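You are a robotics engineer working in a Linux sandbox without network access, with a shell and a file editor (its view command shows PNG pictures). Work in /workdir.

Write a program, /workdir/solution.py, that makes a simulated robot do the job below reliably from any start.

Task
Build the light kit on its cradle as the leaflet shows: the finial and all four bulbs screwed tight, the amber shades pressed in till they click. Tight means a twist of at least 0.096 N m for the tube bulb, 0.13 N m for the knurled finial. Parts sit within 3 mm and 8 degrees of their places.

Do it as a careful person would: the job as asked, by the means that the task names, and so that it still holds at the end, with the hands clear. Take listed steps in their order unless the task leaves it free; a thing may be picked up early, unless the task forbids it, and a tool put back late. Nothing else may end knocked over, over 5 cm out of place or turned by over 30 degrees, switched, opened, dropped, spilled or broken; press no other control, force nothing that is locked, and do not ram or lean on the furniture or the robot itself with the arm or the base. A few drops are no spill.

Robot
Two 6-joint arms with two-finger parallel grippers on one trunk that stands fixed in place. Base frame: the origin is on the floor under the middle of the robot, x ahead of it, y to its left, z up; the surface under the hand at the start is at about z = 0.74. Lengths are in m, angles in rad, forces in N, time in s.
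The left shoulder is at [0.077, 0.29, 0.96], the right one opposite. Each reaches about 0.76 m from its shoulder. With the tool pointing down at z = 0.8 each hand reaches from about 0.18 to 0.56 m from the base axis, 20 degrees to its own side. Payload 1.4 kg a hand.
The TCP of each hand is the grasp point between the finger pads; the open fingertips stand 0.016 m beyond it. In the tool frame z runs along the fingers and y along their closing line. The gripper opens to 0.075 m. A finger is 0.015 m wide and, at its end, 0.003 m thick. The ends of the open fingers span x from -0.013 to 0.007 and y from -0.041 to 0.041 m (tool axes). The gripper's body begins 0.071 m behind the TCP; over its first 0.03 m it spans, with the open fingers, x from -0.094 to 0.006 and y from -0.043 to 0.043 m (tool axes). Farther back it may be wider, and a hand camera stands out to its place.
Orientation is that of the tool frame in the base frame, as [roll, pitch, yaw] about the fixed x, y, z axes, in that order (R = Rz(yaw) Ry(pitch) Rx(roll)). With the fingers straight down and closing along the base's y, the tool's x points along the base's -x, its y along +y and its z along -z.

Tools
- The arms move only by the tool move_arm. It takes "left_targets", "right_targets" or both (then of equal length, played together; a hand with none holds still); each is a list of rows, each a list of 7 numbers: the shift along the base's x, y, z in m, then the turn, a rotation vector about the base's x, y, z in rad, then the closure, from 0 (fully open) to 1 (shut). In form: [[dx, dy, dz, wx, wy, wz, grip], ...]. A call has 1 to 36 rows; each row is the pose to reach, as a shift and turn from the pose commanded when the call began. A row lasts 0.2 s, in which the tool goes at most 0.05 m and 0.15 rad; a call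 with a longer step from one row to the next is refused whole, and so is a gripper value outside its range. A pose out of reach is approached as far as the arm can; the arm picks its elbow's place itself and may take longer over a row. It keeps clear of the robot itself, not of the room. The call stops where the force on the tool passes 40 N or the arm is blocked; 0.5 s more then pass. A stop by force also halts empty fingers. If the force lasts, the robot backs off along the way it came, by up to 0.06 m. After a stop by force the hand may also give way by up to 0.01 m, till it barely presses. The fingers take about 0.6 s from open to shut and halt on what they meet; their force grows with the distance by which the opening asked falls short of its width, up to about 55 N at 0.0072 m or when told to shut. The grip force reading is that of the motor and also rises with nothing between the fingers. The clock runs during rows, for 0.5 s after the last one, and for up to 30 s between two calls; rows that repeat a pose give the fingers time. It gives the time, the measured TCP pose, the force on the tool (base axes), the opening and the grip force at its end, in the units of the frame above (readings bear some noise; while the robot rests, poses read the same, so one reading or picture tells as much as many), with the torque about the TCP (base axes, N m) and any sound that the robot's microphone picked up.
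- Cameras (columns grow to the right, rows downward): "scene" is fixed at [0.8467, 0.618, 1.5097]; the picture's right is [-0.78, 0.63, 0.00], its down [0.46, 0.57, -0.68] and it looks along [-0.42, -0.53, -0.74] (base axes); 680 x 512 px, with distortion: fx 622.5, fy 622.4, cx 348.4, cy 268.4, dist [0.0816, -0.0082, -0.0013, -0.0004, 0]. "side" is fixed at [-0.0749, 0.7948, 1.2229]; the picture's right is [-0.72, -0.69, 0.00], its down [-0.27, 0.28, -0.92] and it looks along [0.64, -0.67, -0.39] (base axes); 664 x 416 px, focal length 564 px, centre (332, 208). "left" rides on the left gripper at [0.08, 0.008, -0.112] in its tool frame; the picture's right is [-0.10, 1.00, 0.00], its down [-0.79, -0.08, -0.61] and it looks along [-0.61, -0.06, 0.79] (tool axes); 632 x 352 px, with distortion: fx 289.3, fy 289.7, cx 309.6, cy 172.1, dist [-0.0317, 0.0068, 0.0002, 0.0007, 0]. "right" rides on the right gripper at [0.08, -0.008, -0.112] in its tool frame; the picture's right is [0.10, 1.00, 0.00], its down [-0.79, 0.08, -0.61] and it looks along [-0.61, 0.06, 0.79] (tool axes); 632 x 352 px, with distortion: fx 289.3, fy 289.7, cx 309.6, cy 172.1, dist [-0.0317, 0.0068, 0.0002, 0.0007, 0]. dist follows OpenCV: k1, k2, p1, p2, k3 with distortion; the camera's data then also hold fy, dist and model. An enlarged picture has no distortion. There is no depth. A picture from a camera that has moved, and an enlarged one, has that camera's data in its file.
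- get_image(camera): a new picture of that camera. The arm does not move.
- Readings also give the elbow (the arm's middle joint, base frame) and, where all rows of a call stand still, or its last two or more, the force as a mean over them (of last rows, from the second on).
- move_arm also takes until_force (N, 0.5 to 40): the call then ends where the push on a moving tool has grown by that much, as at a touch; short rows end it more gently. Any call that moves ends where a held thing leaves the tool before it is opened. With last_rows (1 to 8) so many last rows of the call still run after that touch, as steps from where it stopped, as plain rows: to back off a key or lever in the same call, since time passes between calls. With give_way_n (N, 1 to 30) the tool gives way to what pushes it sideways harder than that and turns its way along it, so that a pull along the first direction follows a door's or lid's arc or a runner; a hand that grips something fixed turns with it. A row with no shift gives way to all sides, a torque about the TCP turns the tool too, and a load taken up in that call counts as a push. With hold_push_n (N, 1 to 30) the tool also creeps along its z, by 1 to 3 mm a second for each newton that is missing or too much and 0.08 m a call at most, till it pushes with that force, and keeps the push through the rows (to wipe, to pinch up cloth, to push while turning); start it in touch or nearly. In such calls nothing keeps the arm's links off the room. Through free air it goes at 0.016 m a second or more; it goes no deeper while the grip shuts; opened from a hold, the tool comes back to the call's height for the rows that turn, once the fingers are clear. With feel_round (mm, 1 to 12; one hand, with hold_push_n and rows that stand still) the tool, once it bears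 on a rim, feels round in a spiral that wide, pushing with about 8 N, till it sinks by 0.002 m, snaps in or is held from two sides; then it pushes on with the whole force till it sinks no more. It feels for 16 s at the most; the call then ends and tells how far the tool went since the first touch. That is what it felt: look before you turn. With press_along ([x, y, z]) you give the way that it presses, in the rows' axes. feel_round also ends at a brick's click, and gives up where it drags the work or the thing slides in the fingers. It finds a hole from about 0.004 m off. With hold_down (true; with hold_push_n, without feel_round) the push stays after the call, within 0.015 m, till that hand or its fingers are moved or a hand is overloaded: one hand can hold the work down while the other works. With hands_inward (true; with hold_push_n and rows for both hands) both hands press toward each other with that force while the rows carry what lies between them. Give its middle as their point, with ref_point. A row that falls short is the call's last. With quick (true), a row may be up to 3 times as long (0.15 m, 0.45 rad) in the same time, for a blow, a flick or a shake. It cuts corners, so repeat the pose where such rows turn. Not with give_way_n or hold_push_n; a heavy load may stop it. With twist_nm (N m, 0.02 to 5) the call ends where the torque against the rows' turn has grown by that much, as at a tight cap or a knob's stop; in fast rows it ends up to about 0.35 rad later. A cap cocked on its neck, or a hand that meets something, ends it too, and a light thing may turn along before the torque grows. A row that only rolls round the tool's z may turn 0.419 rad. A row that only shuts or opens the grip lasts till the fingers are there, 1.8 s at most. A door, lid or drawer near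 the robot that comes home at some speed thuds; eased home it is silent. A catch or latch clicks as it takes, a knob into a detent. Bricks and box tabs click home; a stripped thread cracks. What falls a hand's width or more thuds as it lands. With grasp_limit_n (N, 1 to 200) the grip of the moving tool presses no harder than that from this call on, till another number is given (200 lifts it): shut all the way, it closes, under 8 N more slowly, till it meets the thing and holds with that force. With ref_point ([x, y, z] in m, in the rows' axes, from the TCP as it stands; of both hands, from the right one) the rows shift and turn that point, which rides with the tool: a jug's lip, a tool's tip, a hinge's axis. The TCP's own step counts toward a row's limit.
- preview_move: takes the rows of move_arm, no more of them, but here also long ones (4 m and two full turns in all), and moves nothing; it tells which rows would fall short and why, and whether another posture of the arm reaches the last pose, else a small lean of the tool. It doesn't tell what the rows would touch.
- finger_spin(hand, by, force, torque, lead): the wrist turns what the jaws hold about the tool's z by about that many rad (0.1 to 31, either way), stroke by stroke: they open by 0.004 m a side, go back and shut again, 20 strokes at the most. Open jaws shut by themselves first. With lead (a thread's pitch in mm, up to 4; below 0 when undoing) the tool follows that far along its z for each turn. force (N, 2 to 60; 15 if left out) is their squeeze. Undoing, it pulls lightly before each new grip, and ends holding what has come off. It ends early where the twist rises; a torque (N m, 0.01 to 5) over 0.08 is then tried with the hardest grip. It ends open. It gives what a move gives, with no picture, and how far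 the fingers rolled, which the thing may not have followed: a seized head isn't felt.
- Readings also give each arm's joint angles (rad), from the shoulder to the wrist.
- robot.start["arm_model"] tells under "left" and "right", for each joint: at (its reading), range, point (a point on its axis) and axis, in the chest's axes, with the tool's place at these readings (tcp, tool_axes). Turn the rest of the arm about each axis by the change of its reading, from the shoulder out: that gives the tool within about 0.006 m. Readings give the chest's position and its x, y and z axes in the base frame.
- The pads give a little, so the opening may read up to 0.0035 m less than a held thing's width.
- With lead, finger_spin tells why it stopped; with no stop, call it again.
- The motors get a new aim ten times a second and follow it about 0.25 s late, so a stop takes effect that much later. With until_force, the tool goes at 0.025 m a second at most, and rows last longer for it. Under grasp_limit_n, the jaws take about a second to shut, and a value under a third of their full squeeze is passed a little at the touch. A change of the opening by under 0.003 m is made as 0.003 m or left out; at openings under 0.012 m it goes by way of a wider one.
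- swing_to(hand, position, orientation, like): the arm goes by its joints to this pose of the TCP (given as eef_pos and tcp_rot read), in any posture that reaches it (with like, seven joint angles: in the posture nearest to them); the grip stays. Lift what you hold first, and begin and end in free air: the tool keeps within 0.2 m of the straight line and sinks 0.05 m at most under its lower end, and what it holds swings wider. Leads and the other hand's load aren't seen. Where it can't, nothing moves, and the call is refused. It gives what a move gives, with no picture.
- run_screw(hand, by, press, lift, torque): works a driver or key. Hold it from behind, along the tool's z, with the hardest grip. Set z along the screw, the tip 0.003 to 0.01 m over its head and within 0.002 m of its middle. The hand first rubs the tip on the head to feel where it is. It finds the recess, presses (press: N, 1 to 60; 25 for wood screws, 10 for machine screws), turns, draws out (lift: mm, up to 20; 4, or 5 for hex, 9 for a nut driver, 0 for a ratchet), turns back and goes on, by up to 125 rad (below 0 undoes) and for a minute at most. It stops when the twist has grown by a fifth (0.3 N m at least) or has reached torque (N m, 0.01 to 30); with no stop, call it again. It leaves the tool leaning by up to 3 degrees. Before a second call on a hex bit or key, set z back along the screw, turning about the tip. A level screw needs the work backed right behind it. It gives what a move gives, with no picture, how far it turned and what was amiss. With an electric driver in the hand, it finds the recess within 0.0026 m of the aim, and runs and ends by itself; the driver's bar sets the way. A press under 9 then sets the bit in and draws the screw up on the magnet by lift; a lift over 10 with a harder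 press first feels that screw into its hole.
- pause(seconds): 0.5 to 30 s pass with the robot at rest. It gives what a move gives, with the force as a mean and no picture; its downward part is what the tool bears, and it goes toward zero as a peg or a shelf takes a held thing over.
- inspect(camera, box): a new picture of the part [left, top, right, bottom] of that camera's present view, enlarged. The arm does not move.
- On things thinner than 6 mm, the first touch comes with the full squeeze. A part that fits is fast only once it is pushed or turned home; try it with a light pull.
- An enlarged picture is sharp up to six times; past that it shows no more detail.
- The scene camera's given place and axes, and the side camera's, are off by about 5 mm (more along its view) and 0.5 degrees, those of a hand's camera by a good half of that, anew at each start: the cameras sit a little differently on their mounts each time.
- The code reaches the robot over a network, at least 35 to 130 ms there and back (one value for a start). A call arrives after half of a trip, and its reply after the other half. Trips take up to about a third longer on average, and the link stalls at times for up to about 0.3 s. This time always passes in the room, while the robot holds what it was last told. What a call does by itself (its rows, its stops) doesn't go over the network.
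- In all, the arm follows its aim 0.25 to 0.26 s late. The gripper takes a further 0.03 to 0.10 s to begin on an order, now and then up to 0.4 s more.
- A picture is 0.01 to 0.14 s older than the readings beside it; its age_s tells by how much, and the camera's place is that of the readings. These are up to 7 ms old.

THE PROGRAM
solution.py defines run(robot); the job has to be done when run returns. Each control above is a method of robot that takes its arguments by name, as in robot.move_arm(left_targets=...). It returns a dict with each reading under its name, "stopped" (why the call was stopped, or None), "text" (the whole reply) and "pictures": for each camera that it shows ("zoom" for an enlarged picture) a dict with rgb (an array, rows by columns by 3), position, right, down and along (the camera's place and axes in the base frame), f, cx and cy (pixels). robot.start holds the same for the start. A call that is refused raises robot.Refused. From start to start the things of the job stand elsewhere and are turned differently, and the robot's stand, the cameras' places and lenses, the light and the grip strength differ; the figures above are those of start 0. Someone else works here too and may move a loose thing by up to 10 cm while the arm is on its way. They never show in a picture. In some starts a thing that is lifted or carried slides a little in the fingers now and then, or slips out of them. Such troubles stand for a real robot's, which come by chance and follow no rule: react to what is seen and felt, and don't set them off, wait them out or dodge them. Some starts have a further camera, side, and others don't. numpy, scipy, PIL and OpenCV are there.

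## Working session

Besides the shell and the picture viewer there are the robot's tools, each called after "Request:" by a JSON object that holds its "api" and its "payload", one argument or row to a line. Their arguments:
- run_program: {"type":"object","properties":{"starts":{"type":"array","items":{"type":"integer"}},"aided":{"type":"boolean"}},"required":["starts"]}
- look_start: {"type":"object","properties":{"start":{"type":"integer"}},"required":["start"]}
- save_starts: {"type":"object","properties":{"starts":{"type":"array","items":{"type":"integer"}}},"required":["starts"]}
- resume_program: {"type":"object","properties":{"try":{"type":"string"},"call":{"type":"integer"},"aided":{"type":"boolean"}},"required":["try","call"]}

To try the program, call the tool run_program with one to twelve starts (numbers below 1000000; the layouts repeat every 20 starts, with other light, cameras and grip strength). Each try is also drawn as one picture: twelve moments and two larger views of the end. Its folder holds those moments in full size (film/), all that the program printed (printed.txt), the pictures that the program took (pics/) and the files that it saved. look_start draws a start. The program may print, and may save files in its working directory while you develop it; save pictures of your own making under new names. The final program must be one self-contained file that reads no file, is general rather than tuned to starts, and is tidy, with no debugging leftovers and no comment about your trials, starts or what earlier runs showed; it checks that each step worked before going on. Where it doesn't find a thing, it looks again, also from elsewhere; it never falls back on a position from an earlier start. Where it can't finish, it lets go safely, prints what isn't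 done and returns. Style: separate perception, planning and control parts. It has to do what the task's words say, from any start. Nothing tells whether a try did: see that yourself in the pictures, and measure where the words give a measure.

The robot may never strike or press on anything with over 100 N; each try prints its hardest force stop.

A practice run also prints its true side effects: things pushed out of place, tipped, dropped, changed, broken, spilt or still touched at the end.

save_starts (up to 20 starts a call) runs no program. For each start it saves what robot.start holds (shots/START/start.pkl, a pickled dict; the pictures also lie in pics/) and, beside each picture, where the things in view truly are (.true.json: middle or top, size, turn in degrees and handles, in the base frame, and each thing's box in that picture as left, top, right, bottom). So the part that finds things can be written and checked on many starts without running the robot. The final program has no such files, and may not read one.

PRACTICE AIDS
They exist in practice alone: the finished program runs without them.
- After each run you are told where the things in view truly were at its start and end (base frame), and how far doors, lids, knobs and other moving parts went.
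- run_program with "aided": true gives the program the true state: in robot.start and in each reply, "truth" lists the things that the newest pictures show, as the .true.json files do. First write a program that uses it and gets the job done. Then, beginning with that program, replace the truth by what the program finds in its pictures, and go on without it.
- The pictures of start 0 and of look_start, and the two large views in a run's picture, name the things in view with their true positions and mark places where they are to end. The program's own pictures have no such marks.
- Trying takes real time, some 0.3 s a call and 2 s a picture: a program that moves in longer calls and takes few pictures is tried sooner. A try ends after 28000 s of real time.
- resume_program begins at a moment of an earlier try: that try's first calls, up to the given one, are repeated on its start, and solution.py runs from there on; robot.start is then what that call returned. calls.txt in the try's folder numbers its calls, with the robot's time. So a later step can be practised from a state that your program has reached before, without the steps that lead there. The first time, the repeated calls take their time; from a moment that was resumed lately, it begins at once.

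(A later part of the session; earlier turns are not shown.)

```bash
cd /workdir; wc -l dev/s?_*.py dev/devkit.py; cat dev/s1_base.py dev/s2_models.py
```

```text
   105 dev/s1_base.py
   188 dev/s2_models.py
   375 dev/s3_vision.py
   481 dev/s4_belief.py
   349 dev/s5_plan.py
   166 dev/s6_control.py
   277 dev/s7_job.py
    98 dev/devkit.py
  2039 total
"""Builds the four-lamp light kit on its cradle.

Order of the leaflet: centre cap, neck, finial, shade cups, sleeves, bulbs, shades.

The file has these parts: geometry, models of the things, perception, planning,
control, and the job itself. Lengths are in m and angles in rad, unless a name
or a docstring says mm or degrees. A pose is a 4 x 4 matrix.
"""
import functools
import itertools
from dataclasses import dataclass

import cv2
import numpy as np
from scipy.linalg import block_diag
from scipy.spatial import ConvexHull
from scipy.spatial.transform import Rotation

# ============================================================================
# Geometry
# ============================================================================

MM = 0.001
DEG = np.pi / 180
UP = np.array([0.0, 0.0, 1.0])


def norm(v):
    return np.linalg.norm(v, axis=-1)


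def unit(v):
    return v / np.maximum(norm(v), 1e-12)[..., None]


def turn(rotvec):
    return Rotation.from_rotvec(rotvec).as_matrix()


def rotvec(R):
    return Rotation.from_matrix(R).as_rotvec()


def pose(R=np.eye(3), p=(0, 0, 0)):
    T = np.zeros(np.broadcast_shapes(np.shape(R)[:-2], np.shape(p)[:-1]) + (4, 4))
    T[..., :3, :3], T[..., :3, 3], T[..., 3, 3] = R, p, 1
    return T


def inv(T):
    return pose(T[:3, :3].T, -T[:3, :3].T @ T[:3, 3])


def carry(T, points):
    """The points as pose T places them; a stack of poses gives a stack of results."""
    points = np.asarray(points)
    origin = T[..., :3, 3] if points.ndim == 1 else T[..., None, :3, 3]
    return points @ np.swapaxes(T[..., :3, :3], -1, -2) + origin


def shifted(T, by):
    return pose(T[..., :3, :3], T[..., :3, 3] + by)


def moved(T, twist):
    """T shifted by twist[:3] and turned about its own origin by twist[3:]."""
    return pose(turn(twist[3:]) @ T[:3, :3], T[:3, 3] + twist[:3])


def gap(A, B):
    """The twist that takes pose A to pose B."""
    return np.r_[B[:3, 3] - A[:3, 3], rotvec(B[:3, :3] @ A[:3, :3].T)]


def hinge(point, by):
    """The motion that turns about a point by a rotation vector."""
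    R = turn(by)
    return pose(R, point - R @ point)


def between(a, b):
    """The shortest rotation vector that takes direction a to direction b."""
    axis = np.cross(a, b)
    return unit(axis) * np.arctan2(norm(axis), a @ b)


def angle_about(axis, a, b):
    """The angle by which direction a has to turn about an axis to face like b."""
    return np.arctan2((axis * np.cross(a, b)).sum(-1), (a * b).sum(-1) - (a * axis).sum(-1) * (b * axis).sum(-1))


def twist_map(R, origin):
    """Turns a twist about `origin`, given in the axes R, into one about the world's origin."""
    return np.block([[R, np.cross(origin, R.T).T], [np.zeros((3, 3)), R]])


def nearest_rotation(M):
    u, _, vt = np.linalg.svd(M)
    return u @ vt


def hand_axes(yaw, lean):
    """Tool axes with a level closing line; the fingers lean from straight down toward yaw."""
    return turn(np.multiply.outer(yaw, UP)) @ turn([0, -lean, 0]) @ np.diag([-1.0, 1.0, -1.0])


# ============================================================================
# Models of the things
# ============================================================================

COLOURS = {name: np.array(rgb, float) for name, rgb in dict(
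    cream=(235, 230, 185), white=(240, 240, 228), black=(50, 50, 45), brass=(225, 175, 65),
    wood=(165, 115, 60), amber=(200, 125, 40), board=(62, 86, 115), table=(235, 208, 145),
    hole=(70, 65, 45), grey=(170, 165, 145), rim=(330, 260, 90)).items()}


class Shape:
    """A solid of revolution about z.

    Each row is (radius, height, colour) in mm; the rows go from below up the
    outside, and a row's colour holds until the next row. A clear shape lets light
    through, a shiny one mirrors its surroundings, and a rounded one has no creases.
    """

    def __init__(self, *rows, clear=False, shiny=False, rounded=False, ends_alike=False):
        self.clear, self.shiny, self.ends_alike = clear, shiny, ends_alike
        self.paint = np.array([COLOURS[row[2]] for row in rows[:-1]])
        profile = np.array([row[:2] for row in rows], float) * MM
        self.r, self.z = profile.T
        step = np.diff(profile, axis=0)
        self.normal = unit(step[:, ::-1] * (1, -1))
        self.rise = np.where(np.abs(step[:, 1]) < 1e-5, 1e-5, step[:, 1])
        self.slope = step[:, 0] / self.rise
        self.radius, self.height = self.r.max(), self.z.max()
        before, after = np.roll(self.normal, 1, axis=0), self.normal
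        self.crease = ((before * after).sum(1) < np.cos(36 * DEG)) & (not rounded) | \
                      (np.roll(self.paint, 1, axis=0) != self.paint).any(1)

    def lowest(self, at):
        """The height of its lowest point at a pose, or at each of a stack of poses."""
        upward = at[..., 2, 2, None]
        return at[..., 2, 3] + (self.z * upward - self.r * np.sqrt(np.maximum(1 - upward ** 2, 0))).min(-1)

    def resting(self, spot, tilt, direction=0.0):
        """Its pose with its middle over a spot on the ground, and its top tilted toward a direction."""
        axes = turn(direction * UP) @ turn([0, tilt, 0])
        return pose(axes, spot - axes[:, 2] * (1, 1, 0) * self.height / 2 - UP * self.lowest(pose(axes)))

    def contour(self, eye, spacing):
        """Points and tangents of the outline and the creases, as seen from the point eye."""
        far, bearing = np.hypot(*eye[:2]), np.arctan2(eye[1], eye[0])
        out = []
        for i, (nr, nz) in enumerate(self.normal):
            r, z = self.r[i], self.z[i]
            if r > MM:
                count = max(10, int(2 * np.pi * r / spacing))
                a = np.arange(count) * 2 * np.pi / count
                seen = [n[0] * (far * np.cos(a) - r) + n[1] * (eye[2] - z) > 0 for n in self.normal[[i - 1, i]]]
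                a = a[seen[0] | seen[1] if self.crease[i] else seen[0] ^ seen[1]] + bearing
                c, s = np.cos(a), np.sin(a)
                out.append(np.c_[r * c, r * s, z + 0 * a, -s, c, 0 * a, i + 0 * a])
            grazing = (r - nz * (eye[2] - z) / nr) / far if nr > 0.05 else 2
            if abs(grazing) < 1:
                dr, dz = self.r[i + 1] - r, self.z[i + 1] - z
                count = max(1, round(np.hypot(dr, dz) / spacing))
                f = (np.arange(count) + 0.5) / count
                for a in bearing + np.arccos(grazing) * np.array([-1, 1]):
                    way = np.array([dr * np.cos(a), dr * np.sin(a), dz])
                    points = (r * np.cos(a), r * np.sin(a), z) + f[:, None] * way
                    out.append(np.c_[points, np.tile(unit(way), (count, 1)), i + f])
        out = np.vstack(out)
        self.last = out[:, 6]  # DEV
        return out[:, :3], out[:, 3:6]

    def crossings(self, eye, rays):
        """Distance at which each ray enters through each band of the profile (inf: it doesn't)."""
        r_eye = self.r[:-1] + self.slope * (eye[2] - self.z[:-1])
        widen = rays[:, 2:] * self.slope
        a = (rays[:, :2] ** 2).sum(1)[:, None] - widen ** 2
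        b = (rays[:, :2] @ eye[:2])[:, None] - r_eye * widen
        disc = b * b - a * (eye[:2] @ eye[:2] - r_eye ** 2)
        t = (-b - np.sign(self.rise) * np.sqrt(np.abs(disc))) / a
        share = (eye[2] + t * rays[:, 2:] - self.z[:-1]) / self.rise
        return np.where((disc > 0) & (share >= 0) & (share <= 1) & (t > 0), t, np.inf)


SHAPES = dict(
    cap=Shape((4.5, 0, "cream"), (28, 0, "grey"), (28, 8, "cream"), (23, 12.3, "cream"), (12, 13.8, "cream"),
              (4.5, 14, "hole"), (4.5, 0, None)),
    neck=Shape((4.5, 0, "black"), (9, 0, "black"), (9, 22, "black"), (4.5, 22, "black"), (4.5, 0, None),
               ends_alike=True),
    finial=Shape((0, 0, "brass"), (9.2, 0, "brass"), (11, 2.5, "brass"), (11, 14, "brass"), (9.5, 17, "brass"),
                 (5, 20, "brass"), (6.2, 24, "brass"), (3.9, 29.1, "brass"), (0, 30.9, None),
                 shiny=True, rounded=True),
    cup=Shape((10.9, 0, "brass"), (29, 0, "brass"), (29, 12.8, "brass"), (27.6, 12.8, "brass"), (27.6, 2, "brass"),
              (10.9, 2, "brass"), (10.9, 0, None)),
    sleeve=Shape((10.7, 0, "white"), (13, 0, "white"), (13, 34, "white"), (10.7, 34, "grey"), (10.7, 0, None),
                 ends_alike=True),
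    bulb=Shape((0, 0, "grey"), (7, 0, "grey"), (7, 14, "white"), (9.6, 18.5, "white"), (14.5, 25.5, "white"),
               (16, 31.4, "white"), (16, 62.2, "white"), (14.5, 69.2, "white"), (9.2, 74.6, "white"),
               (5, 76.2, "white"), (0, 76.4, None)),
    shade=Shape((24.2, 0, "amber"), (25.3, 0, "amber"), (25.3, 11.5, "amber"), (29.4, 21.5, "amber"),
                (29.4, 100, "rim"), (26.5, 100, "amber"), (26.5, 21.5, "amber"), (24.2, 11.5, "amber"),
                (24.2, 0, None), clear=True),
    holder=Shape((7.7, 0, "wood"), (14, 0, "wood"), (14, 18, "wood"), (7.7, 18, "wood"), (7.7, 0, None)),
    peg=Shape((0, 0, "wood"), (8.8, 0, "wood"), (8.8, 7, "wood"), (0, 7, None)),
    pin=Shape((0, 0, "wood"), (3.7, 0, "wood"), (3.7, 9, "wood"), (0, 9, None)),
    body=Shape((0, 0, "cream"), (57, 0, "cream"), (57, 3.8, "cream"), (56, 5, "cream"), (56, 32, "cream"),
               (53, 42, "cream"), (47.7, 46.5, "cream"), (42, 49.8, "cream"), (25, 51.5, "cream"), (0, 52, None)),
    stud=Shape((0, 52, "brass"), (3.9, 52, "brass"), (3.9, 95.8, "brass"), (1.7, 97.5, "brass"), (0, 97.5, None), rounded=True),
    socket=Shape((0, 0, "wood"), (12, 0, "wood"), (12, 42, "cream"), (21, 42, "grey"), (21, 46, "cream"),
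                 (10, 46, "black"), (10, 81.6, "black"), (8.9, 83.8, "black"), (7.8, 83.8, "brass"),
                 (7.8, 65.5, "brass"), (0, 65.5, None)),
)
PARTS = dict(cap=1, neck=1, finial=1, cup=4, sleeve=4, bulb=4, shade=4)
STANDS = dict(bulb="holder", sleeve="peg", neck="pin")      # what keeps a part upright on the board
HOLDER_FLOOR = 3 * MM

# The kit's own frame lies on the board under the stud; x points away from the board's lettering.
SOCKET_SPOTS = 0.105 * np.sqrt(0.5) * np.array([[1, -1, 0], [1, 1, 0], [-1, -1, 0], [-1, 1, 0]])
BOARD = np.array([[-0.195, -0.359], [0.124, -0.359], [0.124, 0.359], [-0.195, 0.359]])
GROUND = BOARD.min(0) - (0.025, 0.05), BOARD.max(0) + (0.015, 0.08)    # free table; the leaflet stands behind it
TABLE = -9 * MM

# A finger, in tool axes, with y counted outward from its gripping face.
FINGER_BLOCKS = [np.array(block) * MM for block in (
    [(x, y, z) for x, z, thick in ((7, 16, 3), (-9, 16, 3), (7, -16, 9), (-36, -16, 9)) for y in (0, thick)],
    [(x, y, z) for x, z, thick in ((7, -16, 9), (-36, -16, 9), (7, -52, 25), (-70, -52, 25),
                                   (7, -70, 26), (-94, -70, 26)) for y in (0, thick)])]
PALM_BLOCK = np.array(list(itertools.product((-94, 7), (-50, 50), (-101, -63)))) * MM
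# Its straight edges that the hand camera sees: two ends, and a point on the finger's side of the edge.
FINGER_EDGES = np.array([[(5.6, 3.67, 10.2), (5.7, 7.82, -12.5), (0, 2, -10)],
                         [(5.9, 10.8, -19.6), (5.7, 23.5, -49.5), (0, 5, -30)],
                         [(-7.8, -0.28, 12.7), (-41.4, 1.31, -24.2), (0, 4, -20)],
                         [(6.51, 0.87, 13.7), (6.65, 2.43, 14.34), (0, 2, 0)]]) * MM


def on_finger(points, side, opening):
    return points * (1, side, 1) + (0, side * opening / 2, 0)


class Linkage:
    """The six joints of an arm, in the base frame: a swing, three parallel hinges, and two at the wrist."""
    JOINTS = [0, 1, 3, 4, 5, 6]
    WEIGHTS = (15.0, 10.0, 4.0, 8.0)    # N: upper arm, forearm, wrist, hand
    STIFFNESS = np.array([80.0, 80.0, 80.0, 10.0, 10.0, 10.0])  # N m per rad

    def __init__(self, model, chest):
        self.rest, self.range = (np.array(model[key], float)[self.JOINTS] for key in ("at", "range"))
        self.points = carry(chest, np.array(model["point"])[self.JOINTS])
        self.axes = unit(np.array(model["axis"], float)[self.JOINTS]) @ chest[:3, :3].T
        self.home = chest @ pose(nearest_rotation(np.array(model["tool_axes"]).T), model["tcp"])
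        self.wrist = self.points[5] + self.axes[5] * ((self.points[4] - self.points[5]) @ self.axes[5])

    def forward(self, angles):
        """The tool's pose, and a point and the direction of each joint's axis."""
        T, points, axes = np.eye(4), [], []
        for point, axis, angle in zip(self.points, self.axes, angles - self.rest):
            points.append(carry(T, point))
            axes.append(T[:3, :3] @ axis)
            T = T @ hinge(point, axis * angle)
        return T @ self.home, np.array(points), np.array(axes)

    def loads(self, angles):
        """The torque that the arm's own weight puts on each joint."""
        tool, p, axes = self.forward(angles)
        centres = np.array([(p[1] + p[2]) / 2, (p[2] + p[3]) / 2, p[4], carry(tool, (-0.044, 0, -0.11))])
        moments = np.cross(centres - p[:, None], -UP) * np.array(self.WEIGHTS)[:, None]
        borne = np.array([1, 2, 3, 5]) >= np.arange(6)[:, None]
        return ((moments * borne[..., None]).sum(1) * axes).sum(1)

    def torques(self, angles, force):
        """The torque that a force on the tool puts on each joint."""
        tool, p, axes = self.forward(angles)
        return (np.cross(tool[:3, 3] - p, force) * axes).sum(1)

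    def inverse(self, tools):
        """Joint angles for a stack of tool poses, and how far the elbow is bent (0: out of reach)."""
        p, a = self.points, self.axes
        motion = tools @ inv(self.home)
        swing = angle_about(a[0], self.wrist - p[0], carry(motion, self.wrist) - p[0])
        motion = hinge(p[0], -swing[:, None] * a[0]) @ motion
        finger_way = motion[:, :3, :3] @ a[5]
        pitch = angle_about(a[1], a[5], finger_way)
        tilt = turn(pitch[:, None] * a[1])
        side = angle_about(tilt @ a[4], tilt @ a[5], finger_way)
        roll = angle_about(finger_way, tilt @ a[4], motion[:, :3, :3] @ a[4])
        span = carry(motion, self.wrist) - tilt @ (self.wrist - p[3]) - p[1]
        upper, fore = p[2] - p[1], p[3] - p[2]
        bend = np.arccos(np.clip((norm(span) ** 2 - upper @ upper - fore @ fore) / (2 * norm(upper) * norm(fore)), -1, 1))
        elbow = bend - angle_about(a[1], upper, fore)
        lift = angle_about(a[1], upper + turn(elbow[:, None] * a[1]) @ fore, span)
        return self.rest + np.c_[swing, lift, elbow, pitch - lift - elbow, side, roll], bend
```

```bash
cd /workdir; cat dev/s3_vision.py
```

```text
# ============================================================================
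# Perception: pictures and outlines
# ============================================================================


class View:
    """One picture with its lens; `pose` is that of the camera (x right, y down, z along)."""

    def __init__(self, picture):
        self.rgb = np.asarray(picture["rgb"], np.float32)
        self.smooth = cv2.GaussianBlur(self.rgb, (0, 0), 0.8)
        self.size = np.array(self.rgb.shape[1::-1])
        self.f = np.array([picture["f"], picture.get("fy") or picture["f"]])
        self.centre = np.array([picture["cx"], picture["cy"]]) - 0.5
        dist = picture.get("dist")
        self.dist = np.zeros(5) if dist is None else np.asarray(dist, float)
        axes = np.array([picture["right"], picture["down"], picture["along"]], float).T
        self.pose = pose(nearest_rotation(axes), picture["position"])

    @property
    def eye(self):
        return self.pose[:3, 3]

    def local(self, points):
        return (points - self.eye) @ self.pose[:3, :3]

    def project(self, points):
        """Pixels of points; what lies behind or far beside the camera falls far outside."""
        p = self.local(np.asarray(points))
        x, y = np.clip(p[..., 0] / np.maximum(p[..., 2], 1e-6), -2, 2), np.clip(p[..., 1] / np.maximum(p[..., 2], 1e-6), -2, 2)
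        k1, k2, p1, p2, k3 = self.dist
        r2 = x * x + y * y
        scale = 1 + r2 * (k1 + r2 * (k2 + r2 * k3))
        return np.stack([x * scale + 2 * p1 * x * y + p2 * (r2 + 2 * x * x),
                         y * scale + 2 * p2 * x * y + p1 * (r2 + 2 * y * y)], -1) * self.f + self.centre

    def rays(self, pixels):
        flat = ((np.asarray(pixels, float) - self.centre) / self.f).reshape(-1, 1, 2)
        if self.dist.any():
            flat = cv2.undistortPoints(flat, np.eye(3), self.dist)
        return unit(np.c_[flat[:, 0], np.ones(len(flat))]) @ self.pose[:3, :3].T

    def inside(self, pixels, margin=3):
        return ((pixels > margin) & (pixels < self.size - 1 - margin)).all(-1)

    def colours(self, pixels):
        """Interpolated colours at an array of pixels (rows x columns x 2)."""
        return cv2.remap(self.smooth, pixels.astype(np.float32), None, cv2.INTER_LINEAR,
                         borderMode=cv2.BORDER_REPLICATE)

    def pull(self, points, normals):
        """How many pixels each point goes along its picture normal per metre along the base's axes."""
        base = self.project(points)
        return np.stack([((self.project(points + 1e-5 * axis) - base) * normals).sum(1) / 1e-5
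                         for axis in np.eye(3)], 1)


class Solid:
    """A shape at a pose."""

    def __init__(self, kind, at):
        self.kind, self.shape, self.pose = kind, SHAPES[kind], at

    @property
    def foot(self):
        return self.pose[:3, 3]

    @property
    def axis(self):
        return self.pose[:3, 2]

    @property
    def middle(self):
        return self.foot + self.axis * self.shape.height / 2

    @property
    def bound(self):
        return np.hypot(self.shape.radius, self.shape.height / 2)

    @property
    def points(self):
        """Points on the rings of its profile."""
        around = np.arange(16) * np.pi / 8
        return carry(self.pose, np.vstack([np.c_[r * np.cos(around), r * np.sin(around), z + 0 * around]
                                           for r, z in zip(self.shape.r, self.shape.z)]))

    def contour(self, view, spacing):
        """Outline points and tangents, about `spacing` pixels apart."""
        step = spacing * norm(self.middle - view.eye) / view.f[0]
        points, tangents = self.shape.contour(carry(inv(self.pose), view.eye), step)
        return carry(self.pose, points), tangents @ self.pose[:3, :3].T

    def trace(self, eye, rays):
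        """Where rays enter the solid: their indices, distances (per band) and the colours met first."""
        to_middle = self.middle - eye
        near = np.flatnonzero(to_middle @ to_middle - np.maximum(rays @ to_middle, 0) ** 2 < self.bound ** 2)
        start, ways = carry(inv(self.pose), eye), rays[near] @ self.pose[:3, :3]
        t = self.shape.crossings(start, ways)
        hit = np.isfinite(t).any(1)
        near, ways, t = near[hit], ways[hit], t[hit]
        band = t.argmin(1)
        outward = unit((start + ways * t.min(1)[:, None]) * (1, 1, 0))
        normal = self.shape.normal[band]
        facing_up = normal[:, 0] * (outward @ self.pose[2, :3]) + normal[:, 1] * self.pose[2, 2]
        return near, t, self.shape.paint[band] * (0.62 + 0.38 * facing_up)[:, None]


class Board:
    """The blue board that carries the cradle; its pose is that of the kit."""
    kind = "board"

    def __init__(self, at):
        self.pose = at

    def contour(self, view, spacing):
        points, tangents = [], []
        for a, b in zip(BOARD, np.roll(BOARD, -1, axis=0)):
            share = np.linspace(0.02, 0.98, int(norm(b - a) / 0.012))[:, None]
            points.append(np.c_[a + share * (b - a), 0 * share])
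            tangents.append(np.tile(np.r_[unit(b - a), 0], (len(share), 1)))
        return carry(self.pose, np.vstack(points)), np.vstack(tangents) @ self.pose[:3, :3].T

    def covers(self, points, margin=0.0):
        local = carry(inv(self.pose), points)[..., :2]
        return ((local > BOARD.min(0) - margin) & (local < BOARD.max(0) + margin)).all(-1)

    def level(self, spots):
        """The height of what lies under some spots."""
        return np.where(self.covers(spots), 0, TABLE)


def ground_points(eye, rays, board):
    """Where rays meet the level of the board."""
    return eye + rays * (board.pose[2, 3] - eye[2]) / np.minimum(rays[:, 2:], -1e-6)


def paint_rays(eye, rays, solids, board):
    """Distance to the first opaque solid, the colour to expect, and how sure that is, from -2 to 2."""
    ground = ground_points(eye, rays, board)
    colour = np.where(board.covers(ground)[:, None], COLOURS["board"], COLOURS["table"])
    sure = np.select([board.covers(ground), board.covers(ground, 0.02)], [2, 1], -2)
    depth = np.full(len(rays), np.inf)
    for solid in sorted(solids, key=lambda s: s.shape.clear):
        index, t, paint = solid.trace(eye, rays)
        if solid.shape.clear:
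            kept = 0.5 ** (t < depth[index, None]).sum(1)[:, None]
            colour[index] = colour[index] * kept + (paint + COLOURS["amber"]) / 2 * (1 - kept)
            sure[index] = np.minimum(sure[index], 1)
        else:
            front = t.min(1, initial=np.inf) < depth[index]
            index = index[front]
            depth[index], colour[index], sure[index] = t[front].min(1, initial=np.inf), paint[front], not solid.shape.shiny
    return depth, colour, sure


def hand_cover(tool, opening, margin=1.5 * MM):
    """A function that tells which points a hand at pose `tool` hides from a view."""
    blocks = [PALM_BLOCK] + [on_finger(b, side, opening) for b in FINGER_BLOCKS for side in (-1, 1)]
    faces = [ConvexHull(block).equations for block in blocks]

    def hidden(view, points):
        eye, points = carry(inv(tool), view.eye), carry(inv(tool), points)
        covered = np.zeros(len(points), bool)
        for face in faces:
            outside, rate = face[:, :3] @ eye + face[:, 3] - margin, (points - eye) @ face[:, :3].T
            t = -outside / np.where(rate == 0, 1e-12, rate)
            covered |= np.where(rate < 0, t, 0).max(1) < np.where(rate >= 0, t, 1).min(1).clip(max=1)
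        return covered

    return hidden


@dataclass
class Outline:
    """Visible edge points of some bodies in one view."""
    owner: np.ndarray       # index of the body
    points: np.ndarray
    pixels: np.ndarray
    normals: np.ndarray     # in the picture
    before: np.ndarray      # expected colour on the side from which the normal comes
    step: np.ndarray        # expected change of colour along the normal
    known: np.ndarray       # whether that change can be foreseen

    def __getitem__(self, keep):
        return Outline(*(value[keep] for value in vars(self).values()))

    def __len__(self):
        return len(self.owner)


def predict_outline(view, bodies, solids, board, hidden=None, spacing=6.0, margin=3):
    """The edges of `bodies` that neither `solids` nor the function `hidden` cover up."""
    owner, points, tangents = [np.zeros(0, int)], [np.zeros((0, 3))], [np.zeros((0, 3))]
    tags = [np.zeros(0)]  # DEV
    for index, body in enumerate(bodies):
        if isinstance(body, Solid):
            reach = 1.5 * body.bound * view.f[0] / max(view.local(body.middle)[2], 0.01)
            if not view.inside(view.project(body.middle), margin - reach):
                continue
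        p, t = body.contour(view, spacing)
        owner.append(np.full(len(p), index))
        points.append(p)
        tangents.append(t)
        tags.append(body.shape.last if isinstance(body, Solid) else np.zeros(len(p)))  # DEV
    owner, points, tangents = np.concatenate(owner), np.vstack(points), np.vstack(tangents)
    pixels = view.project(points)
    along = (view.project(points + 1e-4 * tangents) - pixels) * norm(points - view.eye)[:, None] / (1e-4 * view.f[0])
    keep = view.inside(pixels, margin) & (norm(along) > 0.15)
    if hidden is not None:
        keep[keep] = ~hidden(view, points[keep])
    owner, points, pixels, normals = owner[keep], points[keep], pixels[keep], unit(along[keep])[:, ::-1] * (1, -1)
    if not len(owner):
        return Outline(owner, points, pixels, normals, points, points, owner > 0)
    rays = view.rays(np.vstack([pixels, pixels - 1.5 * normals, pixels + 1.5 * normals]))
    depth, colour, sure = (x.reshape(3, len(owner), *x.shape[1:]) for x in paint_rays(view.eye, rays, solids, board))
    outline = Outline(owner, points, pixels, normals, colour[1], colour[2] - colour[1], sure[1] + sure[2] >= 2)
    good = (depth[0] > norm(points - view.eye) - 2 * MM) & (norm(outline.step) > 35)
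    predict_outline.tags = np.concatenate(tags)[keep][good]  # DEV
    return outline[good]


def finger_outline(view, tool, opening):
    """The straight edges of the dark fingers of a hand at pose `tool`."""
    points, tangents, within = [], [], []
    for side, (index, count) in itertools.product((-1, 1), enumerate((12, 14, 16 * (opening > 0.04), 3))):
        a, b, inner = carry(tool, on_finger(FINGER_EDGES[index], side, opening))
        points += list(np.linspace(a, b, count))
        tangents += [unit(b - a)] * count
        within += [inner] * count
    points, count = np.array(points), len(points)
    pixels = view.project(points)
    normals = unit(view.project(points + 1e-4 * np.array(tangents)) - pixels)[:, ::-1] * (1, -1)
    normals *= np.sign(((pixels - view.project(within)) * normals).sum(1))[:, None]
    outline = Outline(np.zeros(count, int), points, pixels, normals, *np.ones((2, count, 3)), np.ones(count, bool))
    return outline[view.inside(pixels)]


def edge_strength(view, outline, reach):
    """How like the expected edge the picture is at whole-pixel offsets -reach..reach along the normals."""
    offsets = np.arange(-reach - 1, reach + 2)
    line = outline.pixels[:, None] + offsets[:, None] * outline.normals[:, None]
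    side = 1.5 * (outline.normals[:, ::-1] * (-1, 1))[:, None]
    colours = (view.colours(line - side) + view.colours(line) + view.colours(line + side)) / 3
    change = (colours[:, 2:] - colours[:, :-2]) / 2
    signed = (change * unit(outline.step)[:, None]).sum(2)
    return np.where(outline.known[:, None], signed - 0.5 * np.sqrt(np.maximum(norm(change) ** 2 - signed ** 2, 0)),
                    0.7 * norm(change))


def find_edges(view, outline, reach):
    """Offset along the normal to the best edge within each point's reach, and a weight from 0 (none) to 1."""
    widest = int(np.ceil(reach.max()))
    strength = edge_strength(view, outline, widest + 1)
    before, here, after = strength[:, :-2], strength[:, 1:-1], strength[:, 2:]
    offsets = np.arange(-widest, widest + 1)
    share = np.abs(offsets) / np.ceil(reach)[:, None]
    merit = ((here >= before) & (here > after) & (share <= 1)) * np.sqrt(np.maximum(here, 0)) * np.exp(-share ** 2)
    best = np.arange(len(outline)), merit.argmax(1)
    a, b, c = before[best], here[best], after[best]
    offset = offsets[best[1]] + np.clip(0.5 * (a - c) / np.minimum(a - 2 * b + c, -1e-6), -0.5, 0.5)
    return offset, np.clip((b - 2.5) / 6, 0, 1) * (merit[best] > 0)


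def best_shift(view, outline, doubt):
    """The shift in the picture that lays the outline best on edges; `doubt` is the shift's covariance in pixels."""
    gx, gy = (cv2.Sobel(view.smooth, cv2.CV_32F, *d, scale=1 / 8) for d in ((1, 0), (0, 1)))
    reach = int(min(3 * np.sqrt(doubt.diagonal().max()) + 2, 0.25 * view.size[0]))
    stride = max(1, reach // 25)
    pad = ((reach, reach), (reach, reach), (0, 0))
    gx, gy = (np.pad(cv2.blur(g, (stride + 1, stride + 1)) * (stride + 1) ** 0.5, pad) for g in (gx, gy))
    total = 0
    for k in np.linspace(0, len(outline) - 1, min(len(outline), 500)).astype(int):
        u, v = np.round(outline.pixels[k]).astype(int)
        window = np.s_[v:v + 2 * reach + 1:stride, u:u + 2 * reach + 1:stride]
        change = gx[window] * outline.normals[k, 0] + gy[window] * outline.normals[k, 1]
        total = total + np.clip(change @ unit(outline.step[k]) if outline.known[k] else 0.5 * norm(change), -4, 8)
    shifts = np.stack(np.meshgrid(*[np.arange(-reach, reach + 1, stride)] * 2), -1).reshape(-1, 2)
    unlikely = ((shifts @ np.linalg.inv(doubt + np.eye(2) * stride ** 2)) * shifts).sum(1)
    return shifts[np.argmax(total.ravel() * np.exp(-unlikely / 30))]


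def pixel_rays(view):
    """The rays of every second pixel, and a function that spreads a value for each of them over the picture."""
    pixels = np.stack(np.meshgrid(*(np.arange(0, size, 2) for size in view.size)), -1)
    return view.rays(pixels.reshape(-1, 2)), lambda values: cv2.resize(
        np.float32(values).reshape(pixels.shape[:2]), view.size.tolist())


def open_parts(view, solids, hidden):
    """A picture that is 1 where neither the solids nor the function `hidden` fill the view, else 0."""
    rays, picture = pixel_rays(view)
    filled = hidden(view, view.eye + 0.25 * rays)
    for solid in solids:
        filled[solid.trace(view.eye, rays)[0]] = True
    return cv2.erode(picture(~filled), np.ones((5, 5)))


def strange_parts(view, board, mask):
    """A picture that is 1 where the hue is not that of the board, or of the table beside it, else 0."""
    rays, picture = pixel_rays(view)
    ground = ground_points(view.eye, rays, board)
    on_board, near_board = (picture(board.covers(ground, margin)) > 0.5 for margin in (0, 0.02))
    hue = np.log(view.smooth + 10)
    hue -= hue.mean(2, keepdims=True)
    strange = np.ones(mask.shape, np.float32)
    for zone in (on_board, ~on_board):
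        if len(usual := hue[zone & near_board & (mask > 0.5)]):
            strange[zone] = np.clip(norm(hue[zone] - np.median(usual, 0)) / 0.1 - 1, 0, 1)
    return cv2.morphologyEx(strange, cv2.MORPH_OPEN, np.ones((5, 5)))


def sample(picture, pixels):
    return cv2.remap(picture, pixels.astype(np.float32), None, cv2.INTER_NEAREST)


def likeness(view, outline, motions, blur, mask=None):
    """How like the outline the picture is, up to 1, after each of a stack of motions.

    Colours are compared `blur` pixels to either side of it, and only where `mask` is 1.
    """
    if not len(outline):
        return np.zeros(len(motions))
    pixels = view.project(carry(motions, outline.points))
    before, after = (view.colours(pixels + side * blur * outline.normals) for side in (-1, 1))
    signed, size = ((after - before) * unit(outline.step)).sum(2), norm(after - before)
    tint = np.log((before + after + 40) / (2 * outline.before + outline.step + 40))
    shade = tint.mean(2)
    alike = np.exp(-(shade / 0.7) ** 2 - (norm(tint - shade[..., None]) / 0.45) ** 2)
    merit = np.where(outline.known, (2 * signed - size) * np.where(2 * signed > size, alike, 1), 0.5 * size) / (size + 20)
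    seen = view.inside(pixels) * 1.0
    if mask is not None:
        seen *= sample(mask, pixels)
    return (np.maximum(merit, -0.3) * seen).sum(1) / (0.7 * seen.sum(1) + 0.3 * len(outline) + 10)


def grid(low, high, step):
    """Spots on the ground that fill a rectangle."""
    x, y = (np.arange(a + step / 2, b, step) for a, b in zip(low, high))
    return np.stack(np.meshgrid(x, y, 0.0), -1).reshape(-1, 3)


def shifts_within(reach, step):
    """A stack of level shifts."""
    return pose(p=grid([-reach - step / 2] * 2, [reach + step / 2] * 2, step))


def rest_poses(shape, fallen):
    """The poses in which a shape can be found over the origin; only the upright one unless it has fallen."""
    lying = [shape.resting(0 * UP, np.pi / 2, a * DEG) for a in range(0, 180 if shape.ends_alike else 360, 12)]
    return [np.eye(4)] + fallen * (lying + [shape.resting(0 * UP, np.pi)] * (not shape.ends_alike))


def scan(view, mask, strange, kind, rests, region, ground):
    """Poses within a rectangle, and how well the view shows a thing of some kind in each.

    The thing has to stand out in the picture `strange`. The function `ground` tells the height under spots.
    """
    tile, step = 0.06, (2.5 if len(rests) == 1 or SHAPES[kind].radius < 0.015 else 4) * MM
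    poses, scores, offsets = [np.eye(4)[None]], [[0]], grid([-tile / 2] * 2, [tile / 2] * 2, step)
    for centre, level, rest in itertools.product(grid(region[0], np.add(region[1], tile / 2), tile), (0, TABLE), rests):
        solid = Solid(kind, shifted(rest, centre + UP * level))
        shifts = offsets[(ground(centre + offsets) == level) & ((centre + offsets)[:, :2] < region[1]).all(1)]
        if not len(shifts) or not view.inside(view.project(solid.middle), -60):
            continue
        body = view.project(shifts[:, None] + solid.middle + 0.8 * (solid.points[::5] - solid.middle))
        filling = sample(strange * mask, body).sum(1) / (0.7 * sample(mask, body).sum(1) + 0.1 * body.shape[1])
        shifts, filling = shifts[filling > 0.5], np.minimum(filling[filling > 0.5], 1)
        if len(shifts):
            under = Board(pose(p=centre + (0, 10 * (level < 0), 0)))
            outline = predict_outline(view, [solid], [solid], under, spacing=1200 * step, margin=-40)
            outline.known[:] = True
            poses.append(shifted(solid.pose, shifts))
            scores.append(filling * likeness(view, outline, pose(p=shifts), 600 * step, mask))
    return np.vstack(poses), np.concatenate(scores)
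```

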